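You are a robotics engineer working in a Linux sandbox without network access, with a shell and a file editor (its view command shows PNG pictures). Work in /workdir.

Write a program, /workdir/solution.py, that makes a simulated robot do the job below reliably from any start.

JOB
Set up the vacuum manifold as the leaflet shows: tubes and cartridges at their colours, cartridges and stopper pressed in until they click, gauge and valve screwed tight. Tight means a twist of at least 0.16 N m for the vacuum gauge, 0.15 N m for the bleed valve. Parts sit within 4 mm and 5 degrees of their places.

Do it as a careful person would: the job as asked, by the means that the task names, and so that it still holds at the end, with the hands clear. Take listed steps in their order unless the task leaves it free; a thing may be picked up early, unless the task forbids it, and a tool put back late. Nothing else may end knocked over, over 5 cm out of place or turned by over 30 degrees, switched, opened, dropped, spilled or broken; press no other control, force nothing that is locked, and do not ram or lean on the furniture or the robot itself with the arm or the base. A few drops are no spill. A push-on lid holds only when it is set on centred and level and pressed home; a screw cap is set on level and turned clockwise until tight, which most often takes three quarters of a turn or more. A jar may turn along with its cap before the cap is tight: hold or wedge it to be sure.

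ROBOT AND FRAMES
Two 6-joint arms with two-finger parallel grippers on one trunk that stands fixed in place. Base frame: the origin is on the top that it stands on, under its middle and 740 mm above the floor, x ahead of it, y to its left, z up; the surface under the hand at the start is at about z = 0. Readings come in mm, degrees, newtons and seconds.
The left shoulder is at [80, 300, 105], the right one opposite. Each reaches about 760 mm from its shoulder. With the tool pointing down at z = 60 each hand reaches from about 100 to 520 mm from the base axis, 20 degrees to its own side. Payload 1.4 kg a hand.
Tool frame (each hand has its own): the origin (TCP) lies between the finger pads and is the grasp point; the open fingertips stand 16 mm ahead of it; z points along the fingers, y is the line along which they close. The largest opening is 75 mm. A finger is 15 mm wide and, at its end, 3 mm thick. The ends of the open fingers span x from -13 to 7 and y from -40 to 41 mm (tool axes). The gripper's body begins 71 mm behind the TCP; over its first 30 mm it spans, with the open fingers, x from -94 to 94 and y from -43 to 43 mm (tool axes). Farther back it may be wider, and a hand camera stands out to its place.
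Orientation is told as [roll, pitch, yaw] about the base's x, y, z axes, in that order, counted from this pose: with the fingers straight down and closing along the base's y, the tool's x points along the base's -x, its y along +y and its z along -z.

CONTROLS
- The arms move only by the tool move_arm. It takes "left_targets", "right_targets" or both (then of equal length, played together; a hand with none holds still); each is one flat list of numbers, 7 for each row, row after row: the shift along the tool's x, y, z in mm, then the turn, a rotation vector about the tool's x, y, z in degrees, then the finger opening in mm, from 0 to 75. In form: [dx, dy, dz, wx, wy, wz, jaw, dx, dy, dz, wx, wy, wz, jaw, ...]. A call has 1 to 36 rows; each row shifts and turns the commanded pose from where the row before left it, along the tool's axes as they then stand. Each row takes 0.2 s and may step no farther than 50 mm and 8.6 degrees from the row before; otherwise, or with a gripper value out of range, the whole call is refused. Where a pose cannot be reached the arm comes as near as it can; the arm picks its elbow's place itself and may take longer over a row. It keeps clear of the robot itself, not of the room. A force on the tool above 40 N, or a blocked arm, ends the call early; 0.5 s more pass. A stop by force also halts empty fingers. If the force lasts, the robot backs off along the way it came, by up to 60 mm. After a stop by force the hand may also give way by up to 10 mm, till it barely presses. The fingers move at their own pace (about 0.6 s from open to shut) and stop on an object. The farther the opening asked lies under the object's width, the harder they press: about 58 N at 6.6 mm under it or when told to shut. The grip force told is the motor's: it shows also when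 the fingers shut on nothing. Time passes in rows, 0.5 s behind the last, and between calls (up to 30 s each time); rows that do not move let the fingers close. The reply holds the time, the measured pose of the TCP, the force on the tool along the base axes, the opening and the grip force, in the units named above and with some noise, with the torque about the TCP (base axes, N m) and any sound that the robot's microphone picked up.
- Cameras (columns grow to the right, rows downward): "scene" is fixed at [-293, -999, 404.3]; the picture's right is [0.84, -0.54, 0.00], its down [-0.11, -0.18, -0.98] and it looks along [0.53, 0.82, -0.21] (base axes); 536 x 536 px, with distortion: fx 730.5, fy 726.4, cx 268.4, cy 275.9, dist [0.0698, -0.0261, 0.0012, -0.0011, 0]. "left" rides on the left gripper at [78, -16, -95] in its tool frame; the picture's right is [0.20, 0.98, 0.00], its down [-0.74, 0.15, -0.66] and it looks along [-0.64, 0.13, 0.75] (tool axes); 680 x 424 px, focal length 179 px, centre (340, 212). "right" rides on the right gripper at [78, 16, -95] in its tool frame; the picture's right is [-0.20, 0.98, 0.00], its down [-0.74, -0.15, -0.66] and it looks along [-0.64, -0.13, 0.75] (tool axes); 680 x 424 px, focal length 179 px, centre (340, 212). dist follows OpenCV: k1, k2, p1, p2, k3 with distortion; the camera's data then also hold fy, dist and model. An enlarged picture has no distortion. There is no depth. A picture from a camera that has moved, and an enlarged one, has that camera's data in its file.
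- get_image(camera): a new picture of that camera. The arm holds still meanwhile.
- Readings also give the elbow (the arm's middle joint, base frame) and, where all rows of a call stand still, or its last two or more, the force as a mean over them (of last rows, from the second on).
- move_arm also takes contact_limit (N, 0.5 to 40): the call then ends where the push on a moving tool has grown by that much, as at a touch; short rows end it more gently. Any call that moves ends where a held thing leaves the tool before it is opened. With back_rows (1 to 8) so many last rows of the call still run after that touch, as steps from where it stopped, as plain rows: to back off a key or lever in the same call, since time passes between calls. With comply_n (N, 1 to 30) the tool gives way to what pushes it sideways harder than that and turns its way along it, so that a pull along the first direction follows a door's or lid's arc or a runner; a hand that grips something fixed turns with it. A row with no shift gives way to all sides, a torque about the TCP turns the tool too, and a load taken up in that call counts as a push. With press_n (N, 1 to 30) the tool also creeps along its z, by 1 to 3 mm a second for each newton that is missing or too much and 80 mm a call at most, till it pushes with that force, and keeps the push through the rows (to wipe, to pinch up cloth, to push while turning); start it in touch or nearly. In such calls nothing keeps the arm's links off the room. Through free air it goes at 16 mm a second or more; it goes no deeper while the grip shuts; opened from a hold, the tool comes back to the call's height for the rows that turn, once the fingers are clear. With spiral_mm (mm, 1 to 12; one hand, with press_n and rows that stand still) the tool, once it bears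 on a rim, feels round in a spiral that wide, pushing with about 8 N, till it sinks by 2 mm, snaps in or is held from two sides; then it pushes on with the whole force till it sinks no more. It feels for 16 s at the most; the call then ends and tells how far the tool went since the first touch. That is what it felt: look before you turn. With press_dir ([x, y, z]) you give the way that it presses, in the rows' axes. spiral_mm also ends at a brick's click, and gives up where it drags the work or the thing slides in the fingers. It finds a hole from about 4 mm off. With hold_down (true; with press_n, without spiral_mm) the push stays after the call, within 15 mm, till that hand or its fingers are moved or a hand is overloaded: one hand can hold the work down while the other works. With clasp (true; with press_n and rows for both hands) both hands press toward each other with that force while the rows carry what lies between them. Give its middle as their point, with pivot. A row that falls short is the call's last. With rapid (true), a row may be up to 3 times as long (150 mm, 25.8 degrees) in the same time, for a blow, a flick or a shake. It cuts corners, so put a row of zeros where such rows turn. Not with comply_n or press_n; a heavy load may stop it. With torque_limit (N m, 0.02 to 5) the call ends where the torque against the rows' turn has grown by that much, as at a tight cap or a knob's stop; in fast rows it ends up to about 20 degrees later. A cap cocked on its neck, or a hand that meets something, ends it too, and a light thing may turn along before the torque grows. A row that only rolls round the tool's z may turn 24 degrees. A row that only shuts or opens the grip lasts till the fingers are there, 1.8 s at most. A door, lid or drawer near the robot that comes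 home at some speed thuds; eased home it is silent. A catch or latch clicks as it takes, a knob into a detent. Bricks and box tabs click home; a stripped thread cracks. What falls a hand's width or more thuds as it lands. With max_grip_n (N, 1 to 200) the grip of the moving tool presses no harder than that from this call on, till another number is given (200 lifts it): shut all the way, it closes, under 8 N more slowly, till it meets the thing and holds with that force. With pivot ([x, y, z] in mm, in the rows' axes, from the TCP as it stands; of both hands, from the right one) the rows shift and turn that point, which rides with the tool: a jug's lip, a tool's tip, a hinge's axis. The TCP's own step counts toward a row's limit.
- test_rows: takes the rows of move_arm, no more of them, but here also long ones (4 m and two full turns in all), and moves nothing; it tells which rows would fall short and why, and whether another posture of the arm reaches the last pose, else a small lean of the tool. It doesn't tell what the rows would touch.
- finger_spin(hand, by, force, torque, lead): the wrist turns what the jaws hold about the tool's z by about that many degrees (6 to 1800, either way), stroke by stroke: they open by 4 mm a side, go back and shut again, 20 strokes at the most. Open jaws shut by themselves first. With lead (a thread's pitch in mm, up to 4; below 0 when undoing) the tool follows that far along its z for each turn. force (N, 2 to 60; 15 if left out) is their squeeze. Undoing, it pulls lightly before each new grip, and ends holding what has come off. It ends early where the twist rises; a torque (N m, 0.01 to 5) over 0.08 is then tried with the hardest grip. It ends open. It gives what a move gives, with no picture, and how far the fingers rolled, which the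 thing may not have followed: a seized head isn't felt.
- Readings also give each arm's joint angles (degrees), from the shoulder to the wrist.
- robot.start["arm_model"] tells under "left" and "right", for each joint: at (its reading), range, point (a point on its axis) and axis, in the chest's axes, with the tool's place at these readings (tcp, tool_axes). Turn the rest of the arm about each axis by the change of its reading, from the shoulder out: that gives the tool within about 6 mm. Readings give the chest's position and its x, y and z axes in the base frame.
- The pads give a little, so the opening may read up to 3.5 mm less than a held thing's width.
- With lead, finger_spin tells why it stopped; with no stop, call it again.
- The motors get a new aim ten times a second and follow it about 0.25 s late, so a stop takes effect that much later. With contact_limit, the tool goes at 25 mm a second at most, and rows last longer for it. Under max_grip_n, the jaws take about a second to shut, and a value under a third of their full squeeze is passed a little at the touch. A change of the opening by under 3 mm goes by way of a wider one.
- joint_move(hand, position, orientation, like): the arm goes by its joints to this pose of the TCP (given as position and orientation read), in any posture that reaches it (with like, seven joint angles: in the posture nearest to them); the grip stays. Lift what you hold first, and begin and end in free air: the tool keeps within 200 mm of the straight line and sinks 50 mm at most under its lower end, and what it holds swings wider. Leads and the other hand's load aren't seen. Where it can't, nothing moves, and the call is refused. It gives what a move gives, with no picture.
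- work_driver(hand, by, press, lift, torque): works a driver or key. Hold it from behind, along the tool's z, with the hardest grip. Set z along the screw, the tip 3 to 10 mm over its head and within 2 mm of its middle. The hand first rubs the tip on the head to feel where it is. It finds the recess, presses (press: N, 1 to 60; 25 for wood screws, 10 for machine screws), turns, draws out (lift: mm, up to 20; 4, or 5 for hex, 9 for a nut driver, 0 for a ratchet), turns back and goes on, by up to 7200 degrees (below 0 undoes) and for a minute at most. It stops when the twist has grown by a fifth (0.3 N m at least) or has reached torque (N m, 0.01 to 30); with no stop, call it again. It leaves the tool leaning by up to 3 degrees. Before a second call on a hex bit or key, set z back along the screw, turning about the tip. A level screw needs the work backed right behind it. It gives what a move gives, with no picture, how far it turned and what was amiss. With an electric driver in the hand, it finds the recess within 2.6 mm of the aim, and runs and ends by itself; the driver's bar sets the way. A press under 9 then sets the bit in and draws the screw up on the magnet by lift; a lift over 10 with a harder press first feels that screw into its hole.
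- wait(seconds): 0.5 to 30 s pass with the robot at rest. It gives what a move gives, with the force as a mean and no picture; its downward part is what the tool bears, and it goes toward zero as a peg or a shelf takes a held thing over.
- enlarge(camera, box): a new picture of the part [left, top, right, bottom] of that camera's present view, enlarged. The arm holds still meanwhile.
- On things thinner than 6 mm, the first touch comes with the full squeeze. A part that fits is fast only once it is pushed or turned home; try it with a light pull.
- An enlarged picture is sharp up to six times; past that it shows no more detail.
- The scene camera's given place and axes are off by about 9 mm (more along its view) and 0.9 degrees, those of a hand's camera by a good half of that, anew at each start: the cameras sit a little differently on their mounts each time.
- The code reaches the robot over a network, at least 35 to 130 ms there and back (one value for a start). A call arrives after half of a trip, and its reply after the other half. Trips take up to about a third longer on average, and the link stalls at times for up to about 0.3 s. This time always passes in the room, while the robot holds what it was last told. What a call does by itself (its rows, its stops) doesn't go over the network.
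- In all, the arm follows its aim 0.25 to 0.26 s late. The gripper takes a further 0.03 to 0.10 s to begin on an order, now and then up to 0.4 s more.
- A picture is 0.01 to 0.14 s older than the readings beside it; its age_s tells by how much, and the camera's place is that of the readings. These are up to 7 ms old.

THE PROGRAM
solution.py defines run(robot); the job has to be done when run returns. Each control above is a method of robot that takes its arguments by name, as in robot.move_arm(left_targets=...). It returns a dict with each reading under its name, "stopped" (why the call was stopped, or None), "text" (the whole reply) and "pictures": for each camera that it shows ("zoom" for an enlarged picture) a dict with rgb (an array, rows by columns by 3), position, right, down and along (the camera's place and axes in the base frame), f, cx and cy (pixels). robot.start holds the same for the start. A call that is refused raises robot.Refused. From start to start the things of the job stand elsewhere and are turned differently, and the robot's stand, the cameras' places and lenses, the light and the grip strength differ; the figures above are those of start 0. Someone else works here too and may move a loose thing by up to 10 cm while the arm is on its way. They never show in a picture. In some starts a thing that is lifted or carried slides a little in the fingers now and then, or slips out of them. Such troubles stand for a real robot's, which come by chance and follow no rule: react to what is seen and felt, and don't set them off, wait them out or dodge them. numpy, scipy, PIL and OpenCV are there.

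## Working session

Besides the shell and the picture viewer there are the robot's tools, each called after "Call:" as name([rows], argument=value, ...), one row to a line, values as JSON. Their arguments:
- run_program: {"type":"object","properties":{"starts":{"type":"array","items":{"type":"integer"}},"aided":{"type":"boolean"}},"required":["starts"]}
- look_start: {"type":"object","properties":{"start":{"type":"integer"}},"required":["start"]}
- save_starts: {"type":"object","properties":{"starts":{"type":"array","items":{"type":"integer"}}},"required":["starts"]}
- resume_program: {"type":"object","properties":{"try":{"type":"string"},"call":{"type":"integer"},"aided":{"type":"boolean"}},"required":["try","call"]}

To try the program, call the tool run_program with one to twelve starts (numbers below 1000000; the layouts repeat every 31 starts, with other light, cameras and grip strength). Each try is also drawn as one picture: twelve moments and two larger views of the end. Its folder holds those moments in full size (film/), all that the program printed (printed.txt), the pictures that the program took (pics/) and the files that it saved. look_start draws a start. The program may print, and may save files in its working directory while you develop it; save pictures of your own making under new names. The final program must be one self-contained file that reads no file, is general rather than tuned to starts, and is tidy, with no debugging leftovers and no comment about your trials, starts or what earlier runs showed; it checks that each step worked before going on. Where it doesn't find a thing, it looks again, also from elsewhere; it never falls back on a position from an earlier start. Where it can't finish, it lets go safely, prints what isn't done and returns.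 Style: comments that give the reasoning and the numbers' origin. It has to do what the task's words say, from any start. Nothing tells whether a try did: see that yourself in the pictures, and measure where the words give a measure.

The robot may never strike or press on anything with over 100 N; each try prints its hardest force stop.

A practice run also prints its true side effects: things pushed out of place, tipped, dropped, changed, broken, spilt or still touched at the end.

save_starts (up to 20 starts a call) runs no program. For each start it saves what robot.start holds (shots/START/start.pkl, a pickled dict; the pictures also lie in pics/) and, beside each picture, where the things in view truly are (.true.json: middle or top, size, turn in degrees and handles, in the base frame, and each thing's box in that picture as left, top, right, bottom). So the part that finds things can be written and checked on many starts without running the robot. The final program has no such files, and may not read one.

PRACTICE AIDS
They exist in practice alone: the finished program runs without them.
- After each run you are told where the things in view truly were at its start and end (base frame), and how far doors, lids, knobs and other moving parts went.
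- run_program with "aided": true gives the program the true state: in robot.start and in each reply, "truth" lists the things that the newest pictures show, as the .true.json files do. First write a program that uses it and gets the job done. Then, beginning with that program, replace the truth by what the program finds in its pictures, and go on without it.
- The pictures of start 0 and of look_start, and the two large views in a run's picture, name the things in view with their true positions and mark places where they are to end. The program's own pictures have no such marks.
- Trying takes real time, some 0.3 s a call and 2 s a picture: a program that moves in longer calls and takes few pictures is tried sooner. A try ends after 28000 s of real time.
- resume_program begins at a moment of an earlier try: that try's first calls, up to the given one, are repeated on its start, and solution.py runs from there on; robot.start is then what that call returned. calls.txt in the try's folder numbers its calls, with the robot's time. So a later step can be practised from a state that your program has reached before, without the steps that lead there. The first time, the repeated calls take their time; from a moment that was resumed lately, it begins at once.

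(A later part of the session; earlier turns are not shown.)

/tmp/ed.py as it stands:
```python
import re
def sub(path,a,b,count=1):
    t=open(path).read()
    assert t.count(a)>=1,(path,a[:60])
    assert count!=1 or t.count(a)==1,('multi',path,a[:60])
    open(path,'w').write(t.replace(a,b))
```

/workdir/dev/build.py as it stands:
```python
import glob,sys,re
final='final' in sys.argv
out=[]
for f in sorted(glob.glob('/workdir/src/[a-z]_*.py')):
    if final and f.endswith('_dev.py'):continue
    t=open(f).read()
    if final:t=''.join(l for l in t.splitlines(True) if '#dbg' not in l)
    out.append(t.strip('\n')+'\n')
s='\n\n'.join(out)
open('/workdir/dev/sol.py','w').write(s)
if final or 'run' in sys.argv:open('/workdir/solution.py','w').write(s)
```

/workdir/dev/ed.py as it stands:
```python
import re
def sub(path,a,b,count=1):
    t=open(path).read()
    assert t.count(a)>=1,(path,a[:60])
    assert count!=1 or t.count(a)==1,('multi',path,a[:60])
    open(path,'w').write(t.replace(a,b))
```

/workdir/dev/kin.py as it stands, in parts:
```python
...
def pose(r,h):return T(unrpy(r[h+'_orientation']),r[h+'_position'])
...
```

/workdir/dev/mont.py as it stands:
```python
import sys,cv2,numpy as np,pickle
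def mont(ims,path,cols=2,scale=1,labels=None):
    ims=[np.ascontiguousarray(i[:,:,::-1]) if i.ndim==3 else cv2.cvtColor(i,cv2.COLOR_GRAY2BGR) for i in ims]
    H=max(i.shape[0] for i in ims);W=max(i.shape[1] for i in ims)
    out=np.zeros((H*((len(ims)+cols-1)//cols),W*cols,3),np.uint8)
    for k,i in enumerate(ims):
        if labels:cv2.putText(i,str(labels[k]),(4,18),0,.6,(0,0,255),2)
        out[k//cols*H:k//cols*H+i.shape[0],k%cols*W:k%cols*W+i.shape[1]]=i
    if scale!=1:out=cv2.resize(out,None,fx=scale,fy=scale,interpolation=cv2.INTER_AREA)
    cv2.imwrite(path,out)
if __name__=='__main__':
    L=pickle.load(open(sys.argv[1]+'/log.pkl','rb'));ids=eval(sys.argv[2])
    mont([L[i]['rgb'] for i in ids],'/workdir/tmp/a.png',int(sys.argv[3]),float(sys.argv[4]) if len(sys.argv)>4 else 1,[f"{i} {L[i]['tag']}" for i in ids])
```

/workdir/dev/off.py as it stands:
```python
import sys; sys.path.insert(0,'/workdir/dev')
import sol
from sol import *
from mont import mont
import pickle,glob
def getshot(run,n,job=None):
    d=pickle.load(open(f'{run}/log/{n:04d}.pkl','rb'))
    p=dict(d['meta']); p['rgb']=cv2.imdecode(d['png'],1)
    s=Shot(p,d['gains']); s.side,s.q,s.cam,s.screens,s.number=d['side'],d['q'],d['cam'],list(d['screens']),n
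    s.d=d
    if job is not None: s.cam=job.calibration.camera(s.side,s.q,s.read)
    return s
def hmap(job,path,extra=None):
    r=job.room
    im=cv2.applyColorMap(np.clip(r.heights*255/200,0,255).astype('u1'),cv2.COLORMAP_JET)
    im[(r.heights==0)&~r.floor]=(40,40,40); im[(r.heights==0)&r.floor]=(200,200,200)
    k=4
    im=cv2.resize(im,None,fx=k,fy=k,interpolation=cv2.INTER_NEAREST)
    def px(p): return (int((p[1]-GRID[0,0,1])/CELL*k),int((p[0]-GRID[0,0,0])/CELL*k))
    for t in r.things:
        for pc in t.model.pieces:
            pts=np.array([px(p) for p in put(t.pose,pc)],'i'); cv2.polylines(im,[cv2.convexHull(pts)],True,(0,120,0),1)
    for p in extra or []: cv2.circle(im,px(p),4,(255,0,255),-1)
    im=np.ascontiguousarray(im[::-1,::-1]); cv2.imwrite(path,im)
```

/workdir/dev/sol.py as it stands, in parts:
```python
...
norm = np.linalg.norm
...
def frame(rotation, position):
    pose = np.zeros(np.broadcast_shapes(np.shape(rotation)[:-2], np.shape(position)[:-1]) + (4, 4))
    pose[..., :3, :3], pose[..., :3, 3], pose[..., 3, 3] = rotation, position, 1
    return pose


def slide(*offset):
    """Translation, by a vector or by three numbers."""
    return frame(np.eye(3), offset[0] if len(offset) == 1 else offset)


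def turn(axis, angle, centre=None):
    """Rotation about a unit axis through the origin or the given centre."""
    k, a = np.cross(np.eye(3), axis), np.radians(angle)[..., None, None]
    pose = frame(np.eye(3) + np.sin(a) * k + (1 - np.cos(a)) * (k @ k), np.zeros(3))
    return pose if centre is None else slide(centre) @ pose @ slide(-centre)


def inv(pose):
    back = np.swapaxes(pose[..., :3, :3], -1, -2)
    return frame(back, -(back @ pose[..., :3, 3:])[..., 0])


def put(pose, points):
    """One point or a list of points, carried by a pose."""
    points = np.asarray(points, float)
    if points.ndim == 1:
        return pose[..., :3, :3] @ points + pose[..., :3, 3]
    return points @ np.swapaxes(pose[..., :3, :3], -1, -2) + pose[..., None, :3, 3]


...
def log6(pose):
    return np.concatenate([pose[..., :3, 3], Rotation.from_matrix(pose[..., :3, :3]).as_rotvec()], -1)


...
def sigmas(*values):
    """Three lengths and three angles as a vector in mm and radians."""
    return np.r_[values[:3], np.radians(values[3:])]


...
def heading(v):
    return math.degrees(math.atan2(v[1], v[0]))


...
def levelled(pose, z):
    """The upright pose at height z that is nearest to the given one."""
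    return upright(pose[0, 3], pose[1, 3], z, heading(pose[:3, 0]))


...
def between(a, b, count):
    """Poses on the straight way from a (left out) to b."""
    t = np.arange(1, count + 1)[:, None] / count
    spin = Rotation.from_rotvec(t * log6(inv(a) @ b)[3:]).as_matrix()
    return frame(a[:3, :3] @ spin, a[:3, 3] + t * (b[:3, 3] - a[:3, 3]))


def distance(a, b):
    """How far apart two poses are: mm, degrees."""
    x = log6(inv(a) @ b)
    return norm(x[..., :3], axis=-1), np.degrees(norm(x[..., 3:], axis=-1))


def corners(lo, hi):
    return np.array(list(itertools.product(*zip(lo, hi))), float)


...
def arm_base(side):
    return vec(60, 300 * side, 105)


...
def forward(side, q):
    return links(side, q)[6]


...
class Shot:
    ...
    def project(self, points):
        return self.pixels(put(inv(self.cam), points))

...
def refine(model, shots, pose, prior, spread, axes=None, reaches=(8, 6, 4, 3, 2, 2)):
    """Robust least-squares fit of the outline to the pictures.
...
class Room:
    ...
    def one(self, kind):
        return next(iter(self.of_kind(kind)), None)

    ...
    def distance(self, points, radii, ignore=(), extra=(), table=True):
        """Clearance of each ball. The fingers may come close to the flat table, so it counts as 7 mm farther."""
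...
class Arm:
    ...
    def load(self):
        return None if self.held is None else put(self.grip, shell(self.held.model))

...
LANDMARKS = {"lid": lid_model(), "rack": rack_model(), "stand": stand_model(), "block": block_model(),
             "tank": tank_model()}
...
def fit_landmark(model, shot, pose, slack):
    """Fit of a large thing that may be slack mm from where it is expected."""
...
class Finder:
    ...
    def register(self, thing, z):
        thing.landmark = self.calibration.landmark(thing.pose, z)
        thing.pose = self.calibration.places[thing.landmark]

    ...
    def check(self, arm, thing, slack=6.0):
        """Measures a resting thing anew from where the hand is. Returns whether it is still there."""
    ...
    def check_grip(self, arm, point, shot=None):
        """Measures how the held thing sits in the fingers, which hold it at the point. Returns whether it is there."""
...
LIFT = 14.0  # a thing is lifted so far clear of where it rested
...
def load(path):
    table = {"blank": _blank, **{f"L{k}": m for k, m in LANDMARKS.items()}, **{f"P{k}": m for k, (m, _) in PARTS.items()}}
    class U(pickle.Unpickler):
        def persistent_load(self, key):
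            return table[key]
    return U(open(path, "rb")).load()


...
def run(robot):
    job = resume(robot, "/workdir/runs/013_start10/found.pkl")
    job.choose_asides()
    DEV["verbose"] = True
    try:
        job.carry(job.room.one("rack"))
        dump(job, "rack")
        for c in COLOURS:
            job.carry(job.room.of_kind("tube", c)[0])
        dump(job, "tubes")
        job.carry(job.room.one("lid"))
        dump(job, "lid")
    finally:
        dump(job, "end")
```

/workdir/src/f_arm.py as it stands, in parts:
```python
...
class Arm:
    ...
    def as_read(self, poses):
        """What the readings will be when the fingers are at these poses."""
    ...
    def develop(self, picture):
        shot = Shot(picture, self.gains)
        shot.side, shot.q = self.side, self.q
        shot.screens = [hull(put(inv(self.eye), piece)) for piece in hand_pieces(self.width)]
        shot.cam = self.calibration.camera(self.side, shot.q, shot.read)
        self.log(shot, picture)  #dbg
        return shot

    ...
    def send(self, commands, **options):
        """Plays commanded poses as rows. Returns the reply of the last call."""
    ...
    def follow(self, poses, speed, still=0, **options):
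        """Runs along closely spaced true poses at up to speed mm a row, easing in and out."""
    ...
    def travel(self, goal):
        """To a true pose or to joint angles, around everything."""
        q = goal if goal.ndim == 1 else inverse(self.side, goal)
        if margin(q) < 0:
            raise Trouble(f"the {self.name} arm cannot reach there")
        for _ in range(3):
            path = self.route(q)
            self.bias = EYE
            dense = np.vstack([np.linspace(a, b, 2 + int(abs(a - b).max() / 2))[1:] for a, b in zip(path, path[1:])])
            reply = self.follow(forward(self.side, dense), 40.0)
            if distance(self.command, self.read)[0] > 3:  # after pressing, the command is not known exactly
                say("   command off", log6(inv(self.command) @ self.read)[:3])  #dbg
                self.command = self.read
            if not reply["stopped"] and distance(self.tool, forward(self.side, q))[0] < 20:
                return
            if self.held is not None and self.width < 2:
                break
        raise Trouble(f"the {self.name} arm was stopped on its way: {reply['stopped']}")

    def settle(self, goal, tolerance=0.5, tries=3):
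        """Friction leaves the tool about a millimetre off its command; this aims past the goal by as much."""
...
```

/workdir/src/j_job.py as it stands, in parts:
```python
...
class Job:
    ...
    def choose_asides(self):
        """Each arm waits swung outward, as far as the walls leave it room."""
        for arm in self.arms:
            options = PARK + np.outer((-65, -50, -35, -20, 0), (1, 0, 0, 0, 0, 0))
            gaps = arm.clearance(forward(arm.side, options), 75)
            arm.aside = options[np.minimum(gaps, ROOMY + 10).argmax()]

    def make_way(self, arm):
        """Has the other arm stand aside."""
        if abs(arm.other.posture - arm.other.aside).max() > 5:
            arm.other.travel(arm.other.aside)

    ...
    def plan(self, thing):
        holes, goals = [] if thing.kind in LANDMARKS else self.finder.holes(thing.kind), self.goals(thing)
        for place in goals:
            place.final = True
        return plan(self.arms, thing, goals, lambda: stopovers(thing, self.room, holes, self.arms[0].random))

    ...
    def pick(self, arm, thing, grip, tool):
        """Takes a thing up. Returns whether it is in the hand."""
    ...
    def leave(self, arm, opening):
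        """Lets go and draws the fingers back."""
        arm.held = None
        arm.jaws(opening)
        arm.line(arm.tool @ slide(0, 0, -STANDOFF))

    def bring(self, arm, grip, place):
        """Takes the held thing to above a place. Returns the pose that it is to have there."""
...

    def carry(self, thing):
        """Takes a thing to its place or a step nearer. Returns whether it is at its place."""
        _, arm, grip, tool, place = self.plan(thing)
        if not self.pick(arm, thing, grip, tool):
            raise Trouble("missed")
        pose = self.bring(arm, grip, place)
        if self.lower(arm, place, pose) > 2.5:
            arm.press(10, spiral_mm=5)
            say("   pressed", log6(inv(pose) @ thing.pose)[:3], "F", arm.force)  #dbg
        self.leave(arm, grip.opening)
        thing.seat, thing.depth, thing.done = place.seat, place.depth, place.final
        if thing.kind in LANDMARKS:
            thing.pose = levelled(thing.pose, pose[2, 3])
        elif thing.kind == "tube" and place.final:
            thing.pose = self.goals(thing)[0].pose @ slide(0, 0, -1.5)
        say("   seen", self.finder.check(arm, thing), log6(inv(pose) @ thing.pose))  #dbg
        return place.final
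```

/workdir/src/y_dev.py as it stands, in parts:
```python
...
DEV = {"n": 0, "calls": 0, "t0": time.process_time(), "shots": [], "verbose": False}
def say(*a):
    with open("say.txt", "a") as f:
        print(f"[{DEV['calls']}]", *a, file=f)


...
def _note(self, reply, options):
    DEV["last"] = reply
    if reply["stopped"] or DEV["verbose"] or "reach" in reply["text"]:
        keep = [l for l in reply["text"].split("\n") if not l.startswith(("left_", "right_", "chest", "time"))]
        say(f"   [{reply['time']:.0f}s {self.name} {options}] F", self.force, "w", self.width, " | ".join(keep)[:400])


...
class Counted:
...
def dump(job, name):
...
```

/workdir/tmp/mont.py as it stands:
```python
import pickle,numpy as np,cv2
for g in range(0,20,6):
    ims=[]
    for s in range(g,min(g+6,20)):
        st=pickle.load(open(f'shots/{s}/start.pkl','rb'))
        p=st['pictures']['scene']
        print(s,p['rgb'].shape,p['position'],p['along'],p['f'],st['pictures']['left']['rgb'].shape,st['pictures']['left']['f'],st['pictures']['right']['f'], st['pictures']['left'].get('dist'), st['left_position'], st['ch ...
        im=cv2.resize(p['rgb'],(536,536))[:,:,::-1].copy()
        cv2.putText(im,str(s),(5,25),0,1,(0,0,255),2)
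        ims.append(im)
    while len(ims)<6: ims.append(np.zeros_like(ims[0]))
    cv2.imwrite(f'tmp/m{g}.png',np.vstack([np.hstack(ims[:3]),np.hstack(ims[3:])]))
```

View /tmp/w/m.png

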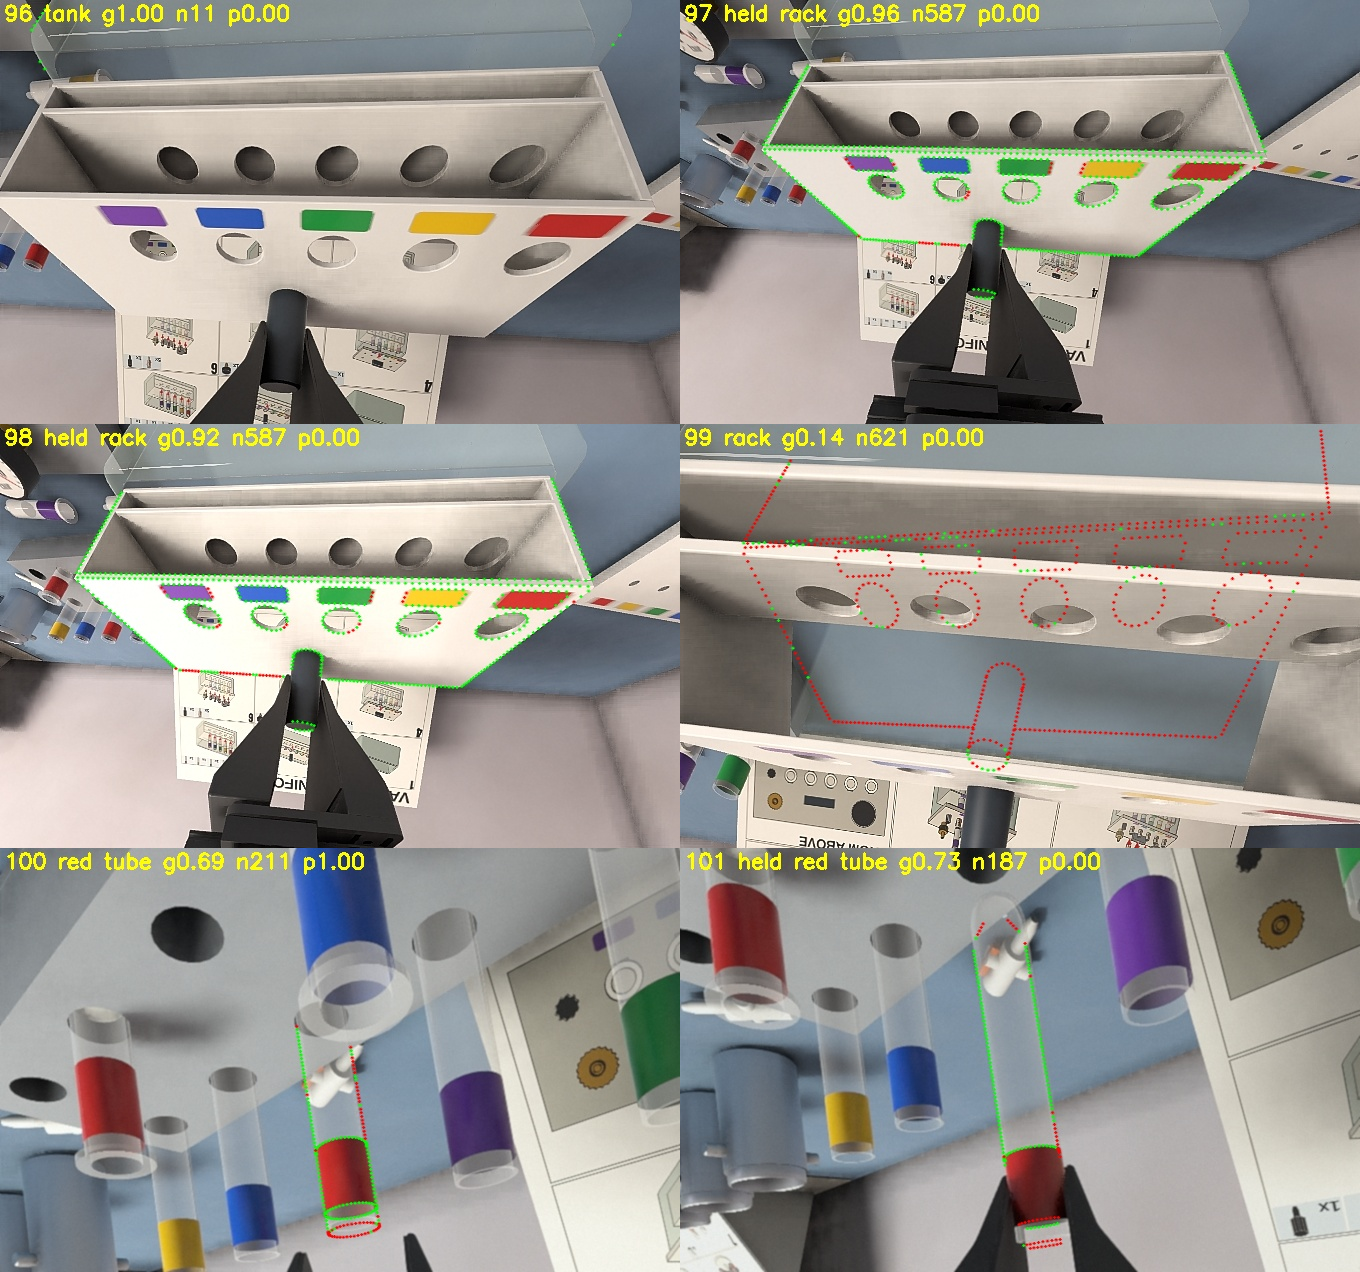

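```bash
cd /workdir; python3 - <<'E'
import json,glob,collections
c=collections.defaultdict(list)
for f in sorted(glob.glob('shots/*/pics/*.true.json')):
    for t in json.load(open(f))['things']:
        c[t['name']].append((f.split('/')[1],f.split('_')[1][:5],t))
for k,v in c.items():
    print(k,len(v),v[0][2]['size'], [ (a,b) for a,b,_ in v][:4])
for k,v in c.items():
    if 'tank' in k or 'chamber' in k or 'glass' in k or 'vm' in k:
        for x in v[:6]: print(x)
E
ls runs/013_start10/fit | grep -i tank
```

```text
collection rack 60 [200.0, 82.0, 105.0] [('0', 'left.'), ('0', 'right'), ('0', 'scene'), ('1', 'left.')]
manifold lid 60 [228.0, 108.0, 44.0] [('0', 'left.'), ('0', 'right'), ('0', 'scene'), ('1', 'left.')]
red collection tube 60 [16.0, 16.0, 100.0] [('0', 'left.'), ('0', 'right'), ('0', 'scene'), ('1', 'left.')]
stopcock 285 [13.0, 22.0, 49.0] [('0', 'left.'), ('0', 'left.'), ('0', 'left.'), ('0', 'left.')]
yellow collection tube 60 [16.0, 16.0, 100.0] [('0', 'left.'), ('0', 'right'), ('0', 'scene'), ('1', 'left.')]
green collection tube 60 [16.0, 16.0, 100.0] [('0', 'left.'), ('0', 'right'), ('0', 'scene'), ('1', 'left.')]
blue collection tube 57 [16.0, 16.0, 100.0] [('0', 'left.'), ('0', 'right'), ('0', 'scene'), ('1', 'left.')]
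purple collection tube 60 [16.0, 16.0, 100.0] [('0', 'left.'), ('0', 'right'), ('0', 'scene'), ('1', 'left.')]
red cartridge 60 [21.0, 21.0, 76.0] [('0', 'left.'), ('0', 'right'), ('0', 'scene'), ('1', 'left.')]
yellow cartridge 60 [21.0, 21.0, 76.0] [('0', 'left.'), ('0', 'right'), ('0', 'scene'), ('1', 'left.')]
green cartridge 60 [21.0, 21.0, 76.0] [('0', 'left.'), ('0', 'right'), ('0', 'scene'), ('1', 'left.')]
blue cartridge 60 [21.0, 21.0, 76.0] [('0', 'left.'), ('0', 'right'), ('0', 'scene'), ('1', 'left.')]
purple cartridge 18 [21.0, 21.0, 76.0] [('0', 'left.'), ('0', 'right'), ('0', 'scene'), ('14', 'left.')]
0070_tank.jpg
0072_tank.jpg
0075_tank.jpg
```

```bash
cd /workdir; python3 - <<'E'
import sys; sys.path.insert(0,'/workdir/dev')
from off import *
ims=[]
for n in (70,72,75):
    s=getshot('runs/013_start10',n)
    g=s.rgb.astype('f'); bl=cv2.GaussianBlur(g,(0,0),12)
    e=np.clip(128+(cv2.GaussianBlur(g,(0,0),0.8)-bl)*6,0,255).astype('u1')
    ims+= [cv2.imread(f'runs/013_start10/fit/{n:04d}_tank.jpg')[...,::-1], e]
mont(ims,'/tmp/w/m.png',2)
E
```

```text
(no output)
```

View /tmp/w/m.png

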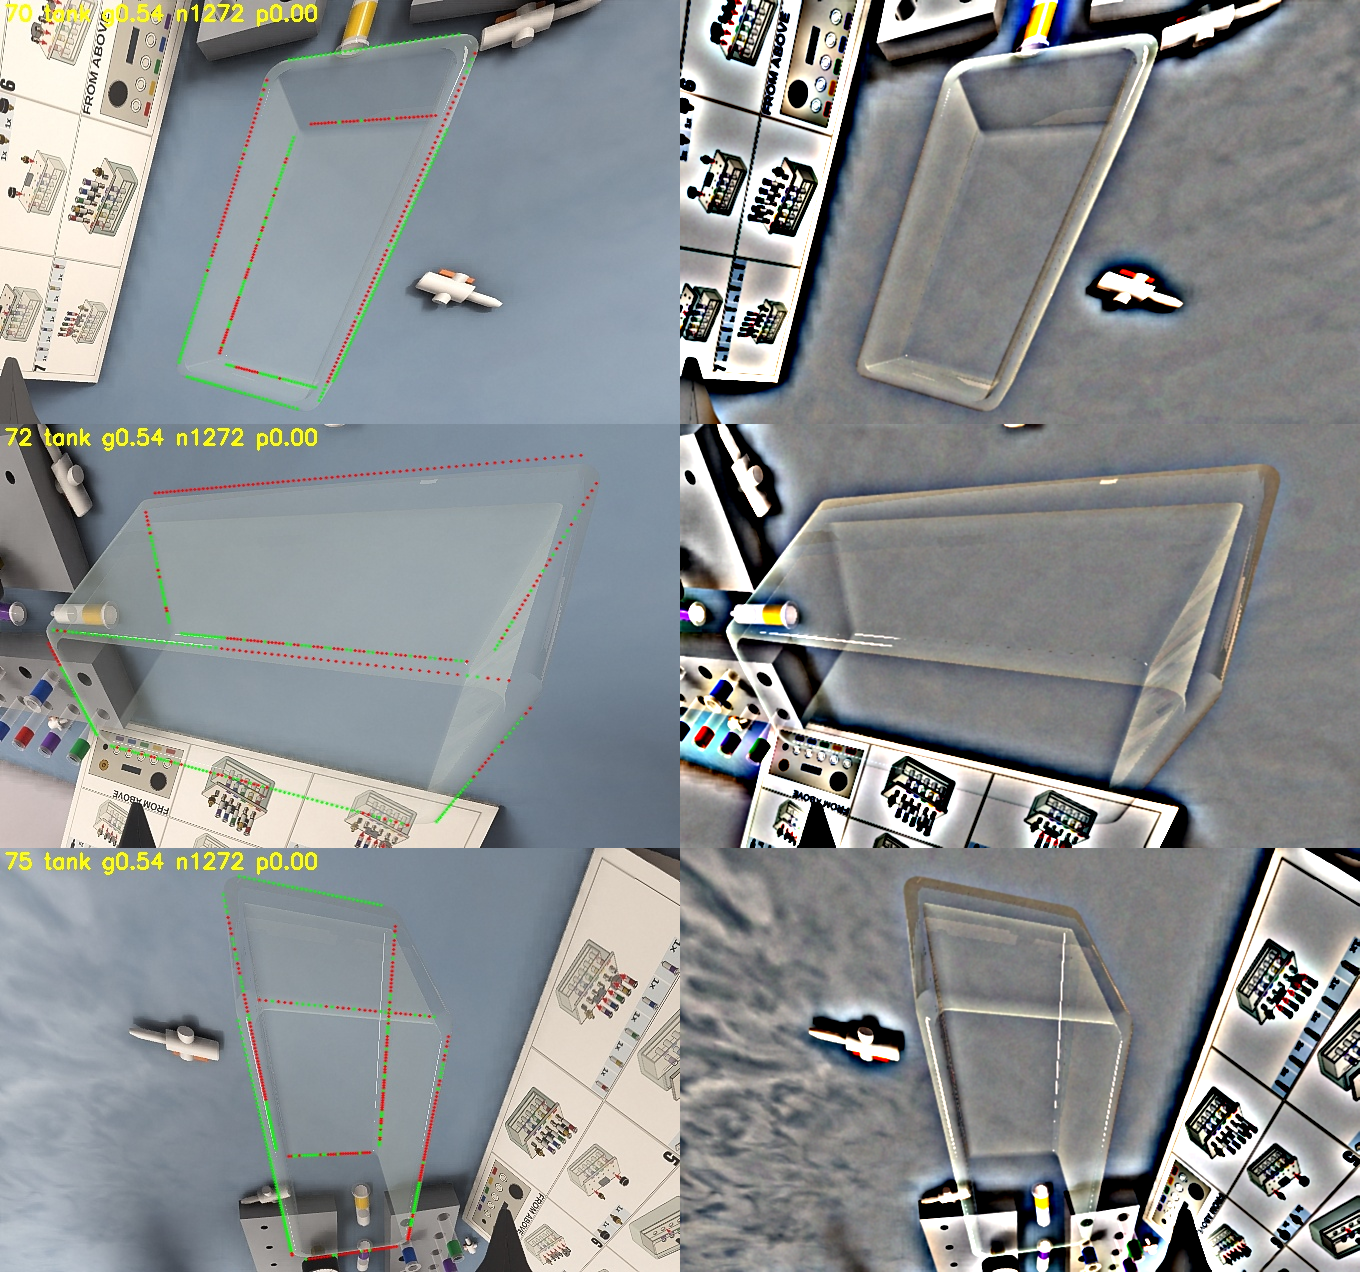

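```bash
cd /workdir; cat > /tmp/a.py <<'E'
import sys; sys.path.insert(0,'/workdir/dev')
from off import *
import os; os.chdir('/tmp/w')
job=load('/workdir/runs/013_start10/found.pkl')[0]
tank=job.room.one('tank'); model=LANDMARKS['tank']; print(tank.pose[:3,3],heading(tank.pose[:3,0]),tank.landmark)
shots=[getshot('/workdir/runs/013_start10',n,job) for n in (70,72,75)]
fit=refine(model,shots,tank.pose,tank.pose,sigmas(6,6,.5,.1,.1,3),reaches=(12,9,6,4,3,2,2)); print(fit.good,fit.pose[:3,3],heading(fit.pose[:3,0]))
ims=[]
for s in shots:
    f=fit_landmark(model,s,fit.pose,0); print(round(f.good,2),log6(inv(fit.pose)@f.pose)*np.r_[1,1,1,57,57,57])
    g=s.rgb.astype('f'); bl=cv2.GaussianBlur(g,(0,0),12)
    e=np.clip(128+(cv2.GaussianBlur(g,(0,0),0.8)-bl)*6,0,255).astype('u1')
    e=cv2.resize(e,None,fx=2,fy=2,interpolation=cv2.INTER_CUBIC)
    def dr(a,b,z0,z1,col):
        for p in corners((-a,-b,z0),(a,b,z1)):
            uv=s.project(put(f.pose,p)[None])[0]*2+.5
            cv2.drawMarker(e,tuple(uv.round().astype(int).tolist()),col,cv2.MARKER_CROSS,14,1)
    dr(111,51,0,120,(255,0,0)); dr(103,43,8,120,(0,0,255))
    ims.append(e)
mont(ims[:2],'/tmp/w/m.png',1)
E
python3 /tmp/a.py
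```

```text
[319.7 102.5   0. ] -91.23772029766072 None
0.7320799059929495 [320.7 102.1  -0.3] -91.20325370418223
0.99 [ 1.3 -0.1 -1.6 -0.  -0.6 -0.1]
0.83 [ 0.2  2.1  0.2  1.   0.1 -0. ]
0.94 [-0.5  1.4  0.6  0.6  0.3  0.2]
```

View /tmp/w/m.png

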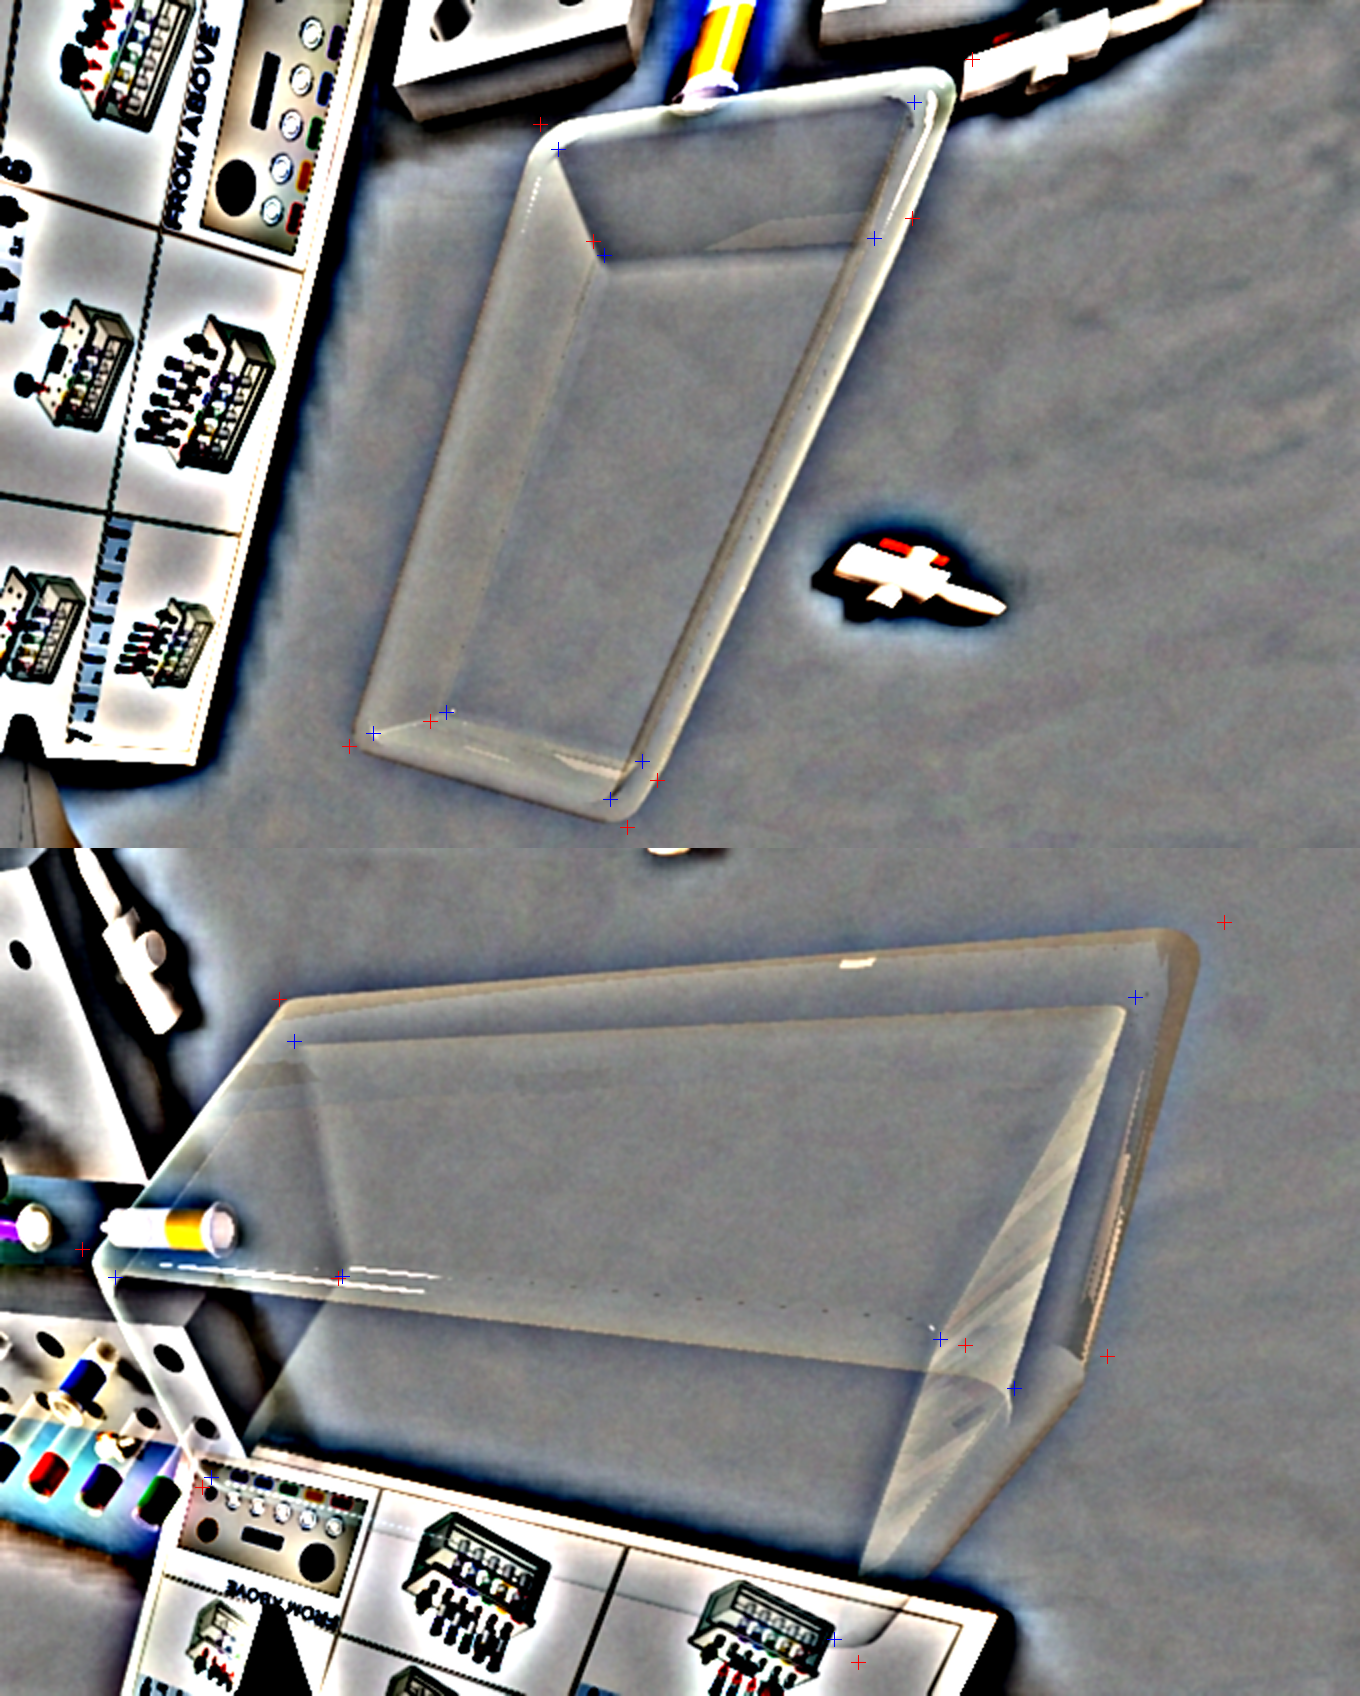

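```bash
cd /workdir; cat > /tmp/e.py <<'E'
import sys; sys.path.insert(0,'/workdir/dev')
from ed import sub
F='/workdir/src/f_arm.py'
sub(F,"""        shot.side, shot.q = self.side, self.q
""","""        shot.side, shot.q = self.side, self.q
        late = log6(inv(self.read) @ shot.read @ inv(self.mount))  #dbg
        if norm(late[:3]) > 0.4: say("   late", late[:3], np.degrees(late[3:]))  #dbg
        self.read = shot.read @ inv(self.mount)
""")
sub(F,"reply = self.follow(forward(self.side, dense), 40.0)","reply = self.follow(forward(self.side, dense), 40.0, still=2)")
Y='/workdir/src/y_dev.py'
sub(Y,"""    DEV["last"] = reply
""","""    DEV["last"] = reply
    with open("moves.pkl", "ab") as f:
        pickle.dump(dict(call=DEV["calls"], side=self.side, command=self.command, read=self.read, q=self.q, force=self.force, torque=self.torque,
                         options=options, stopped=reply["stopped"], held=self.held and self.held.kind, width=self.width), f)
""")
sub(Y,"""("left_", "right_", "chest", "time"))]""","""("left_", "right_", "chest", "time", "left joints", "right joints"))]""")
sub(Y,"""say(f"   [{reply['time']:.0f}s {self.name} {options}] F", self.force, "w", self.width, " | ".join(keep)[:400])""",
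"""e = log6(frame(np.eye(3), -self.command[:3, 3]) @ self.read @ inv(frame(self.command[:3, :3], np.zeros(3))))
        say(f"   [{reply['time']:.0f}s {self.name[0]} {' '.join(k[:5] + str(v) for k, v in options.items() if k != 'press_dir')}] F", self.force, "T", self.torque.round(2).tolist(), "e", e[:3], np.degrees(e[3:]), "w", self.width, " | ".join(keep)[:300])""")
J='/workdir/src/j_job.py'
sub(J,"""    def carry(self, thing):""",'''    def ease_in(self, arm, place, pose):
        """Brings the rack or the lid into the tank's mouth, which leaves it only a millimetre or two.

        Its near corner dips in first, well inside; then it is drawn against both walls and levelled.
        """
        signs = np.sign(put(inv(pose), arm_base(arm.side))[:2])
        corner = np.r_[signs * (100, 41), 0]

        def go(inward, depth, lean):
            tilt = turn(X, -signs[1] * 6 * lean, corner) @ turn(Y, signs[0] * 2.5 * lean, corner)
            goal = pose @ slide(*(-signs * inward), place.depth - depth) @ tilt
            arm.send(between(arm.command, arm.as_read(goal @ inv(arm.grip)) @ arm.bias, 5))
            x = log6(slide(-corner) @ inv(goal) @ arm.held.pose @ slide(corner))  #dbg
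            say("   ease", inward, depth, lean, x[:3], np.degrees(x[3:]))  #dbg
            return goal @ inv(arm.grip)

        say("signs", signs)
        arm.settle(go(5, -6, 1))
        go(5, 4, 1)
        for k in (2, 0, -2, -4, -6):
            go(k, 4, 1)
        go(-5, 5, 0.5)
        go(-5, 5, 0)
        go(-4, 9, 0)
        go(-2, 13, 0)
        go(0, 20, 0)
        self.finder.check_grip(arm, arm.point)
        for d in (40, 60, 80, 100, 108, 112, 114, 116, 118):
            go(0, d, 0)
            if distance(arm.command, arm.read)[0] > 5:
                break

    def carry(self, thing):''')
E
python3 /tmp/e.py
cat > src/z_dev.py <<'E'
def resume(robot, path):
    job, DEV["calls"], DEV["n"] = load(path)
    job.robot = Counted(robot)
    for a in job.arms:
        a.robot = job.robot
    return job


def run(robot):
    job = resume(robot, "/workdir/runs/013_start10/found.pkl")
    job.choose_asides()
    DEV["verbose"] = True
    try:
        tank, rack = job.room.one("tank"), job.room.one("rack")
        job.finder.register(tank, 0.0)
        _, arm, grip, tool, place = job.plan(rack)
        job.make_way(arm)
        for d in ((0, 0, 40), (0, 50, 30), (-30, -60, 20)):
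            arm.travel(slide(*d) @ slide(0, 0, place.depth + LIFT) @ place.pose @ inv(grip.pose))
            job.finder.check(arm, tank, 4)
            say("tank", tank.pose[:3, 3], heading(tank.pose[:3, 0]))
        _, arm, grip, tool, place = job.plan(rack)
        job.pick(arm, rack, grip, tool)
        pose = job.bring(arm, grip, place)
        dump(job, "over")
        job.ease_in(arm, place, pose)
        job.finder.check_grip(arm, arm.point)
        job.leave(arm, grip.opening)
        job.finder.check(arm, rack)
        say("rack in tank", log6(inv(tank.pose) @ rack.pose) * np.r_[1, 1, 1, 57, 57, 57])
    finally:
        dump(job, "end")
E
python3 dev/build.py run
```

```text
(no output)
```

Call:
resume_program(try="013_start10", call=129)

```text
start 10: the program ran to its end; ended at 250 s after 52 calls; force stops 0; side effects: none; picture: runs/015_start10/film.png
truly, at the start (base frame, mm): collection rack middle [222.0, 436.0, 53.0], turned -1.0 degrees; manifold lid middle [431.0, 519.0, 22.0], turned 79.0 degrees; red collection tube middle [458.0, -169.0, 54.0], turned -86.0 degrees; stopcock middle [255.0, -50.0, 6.0], turned 106.0 degrees; yellow collection tube middle [464.0, -257.0, 54.0], turned -86.0 degrees; stopcock middle [461.0, -334.0, 6.0], turned 132.0 degrees; green collection tube middle [452.0, -81.0, 54.0], turned -86.0 degrees; stopcock middle [166.0, -280.0, 6.0], turned 93.0 degrees; blue collection tube middle [461.0, -213.0, 54.0], turned -86.0 degrees; stopcock middle [227.0, 122.0, 6.0], turned 76.0 degrees; purple collection tube middle [455.0, -125.0, 54.0], turned -86.0 degrees; stopcock middle [534.0, -214.0, 6.0], turned 27.0 degrees; red cartridge middle [413.0, -216.0, 42.0], turned 94.0 degrees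; yellow cartridge middle [356.0, -85.0, 9.0], turned -176.0 degrees; green cartridge middle [379.0, -314.0, 9.0], turned -139.0 degrees; blue cartridge middle [407.0, -128.0, 42.0], turned 94.0 degrees
truly, at the end (base frame, mm): collection rack middle [328.0, 110.0, 61.0], turned -90.0 degrees; manifold lid middle [431.0, 519.0, 22.0], turned 79.0 degrees; red collection tube middle [458.0, -169.0, 54.0], turned -86.0 degrees; stopcock middle [255.0, -50.0, 6.0], turned 106.0 degrees; yellow collection tube middle [464.0, -257.0, 54.0], turned -86.0 degrees; stopcock middle [461.0, -334.0, 6.0], turned 132.0 degrees; green collection tube middle [452.0, -81.0, 54.0], turned -86.0 degrees; stopcock middle [166.0, -280.0, 6.0], turned 93.0 degrees; blue collection tube middle [461.0, -213.0, 54.0], turned -86.0 degrees; stopcock middle [227.0, 122.0, 6.0], turned 76.0 degrees; purple collection tube middle [455.0, -125.0, 54.0], turned -86.0 degrees; stopcock middle [534.0, -214.0, 6.0], turned 27.0 degrees; red cartridge middle [413.0, -216.0, 42.0], turned 94.0 degrees; yellow cartridge middle [356.0, -85.0, 9.0], turned -176.0 degrees; green cartridge middle [379.0, -314.0, 9.0], turned -139.0 degrees; blue cartridge middle [407.0, -128.0, 42.0], turned 94.0 degrees
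CHECKPOINT over call 152 cpu 1
CHECKPOINT end call 181 cpu 2
```

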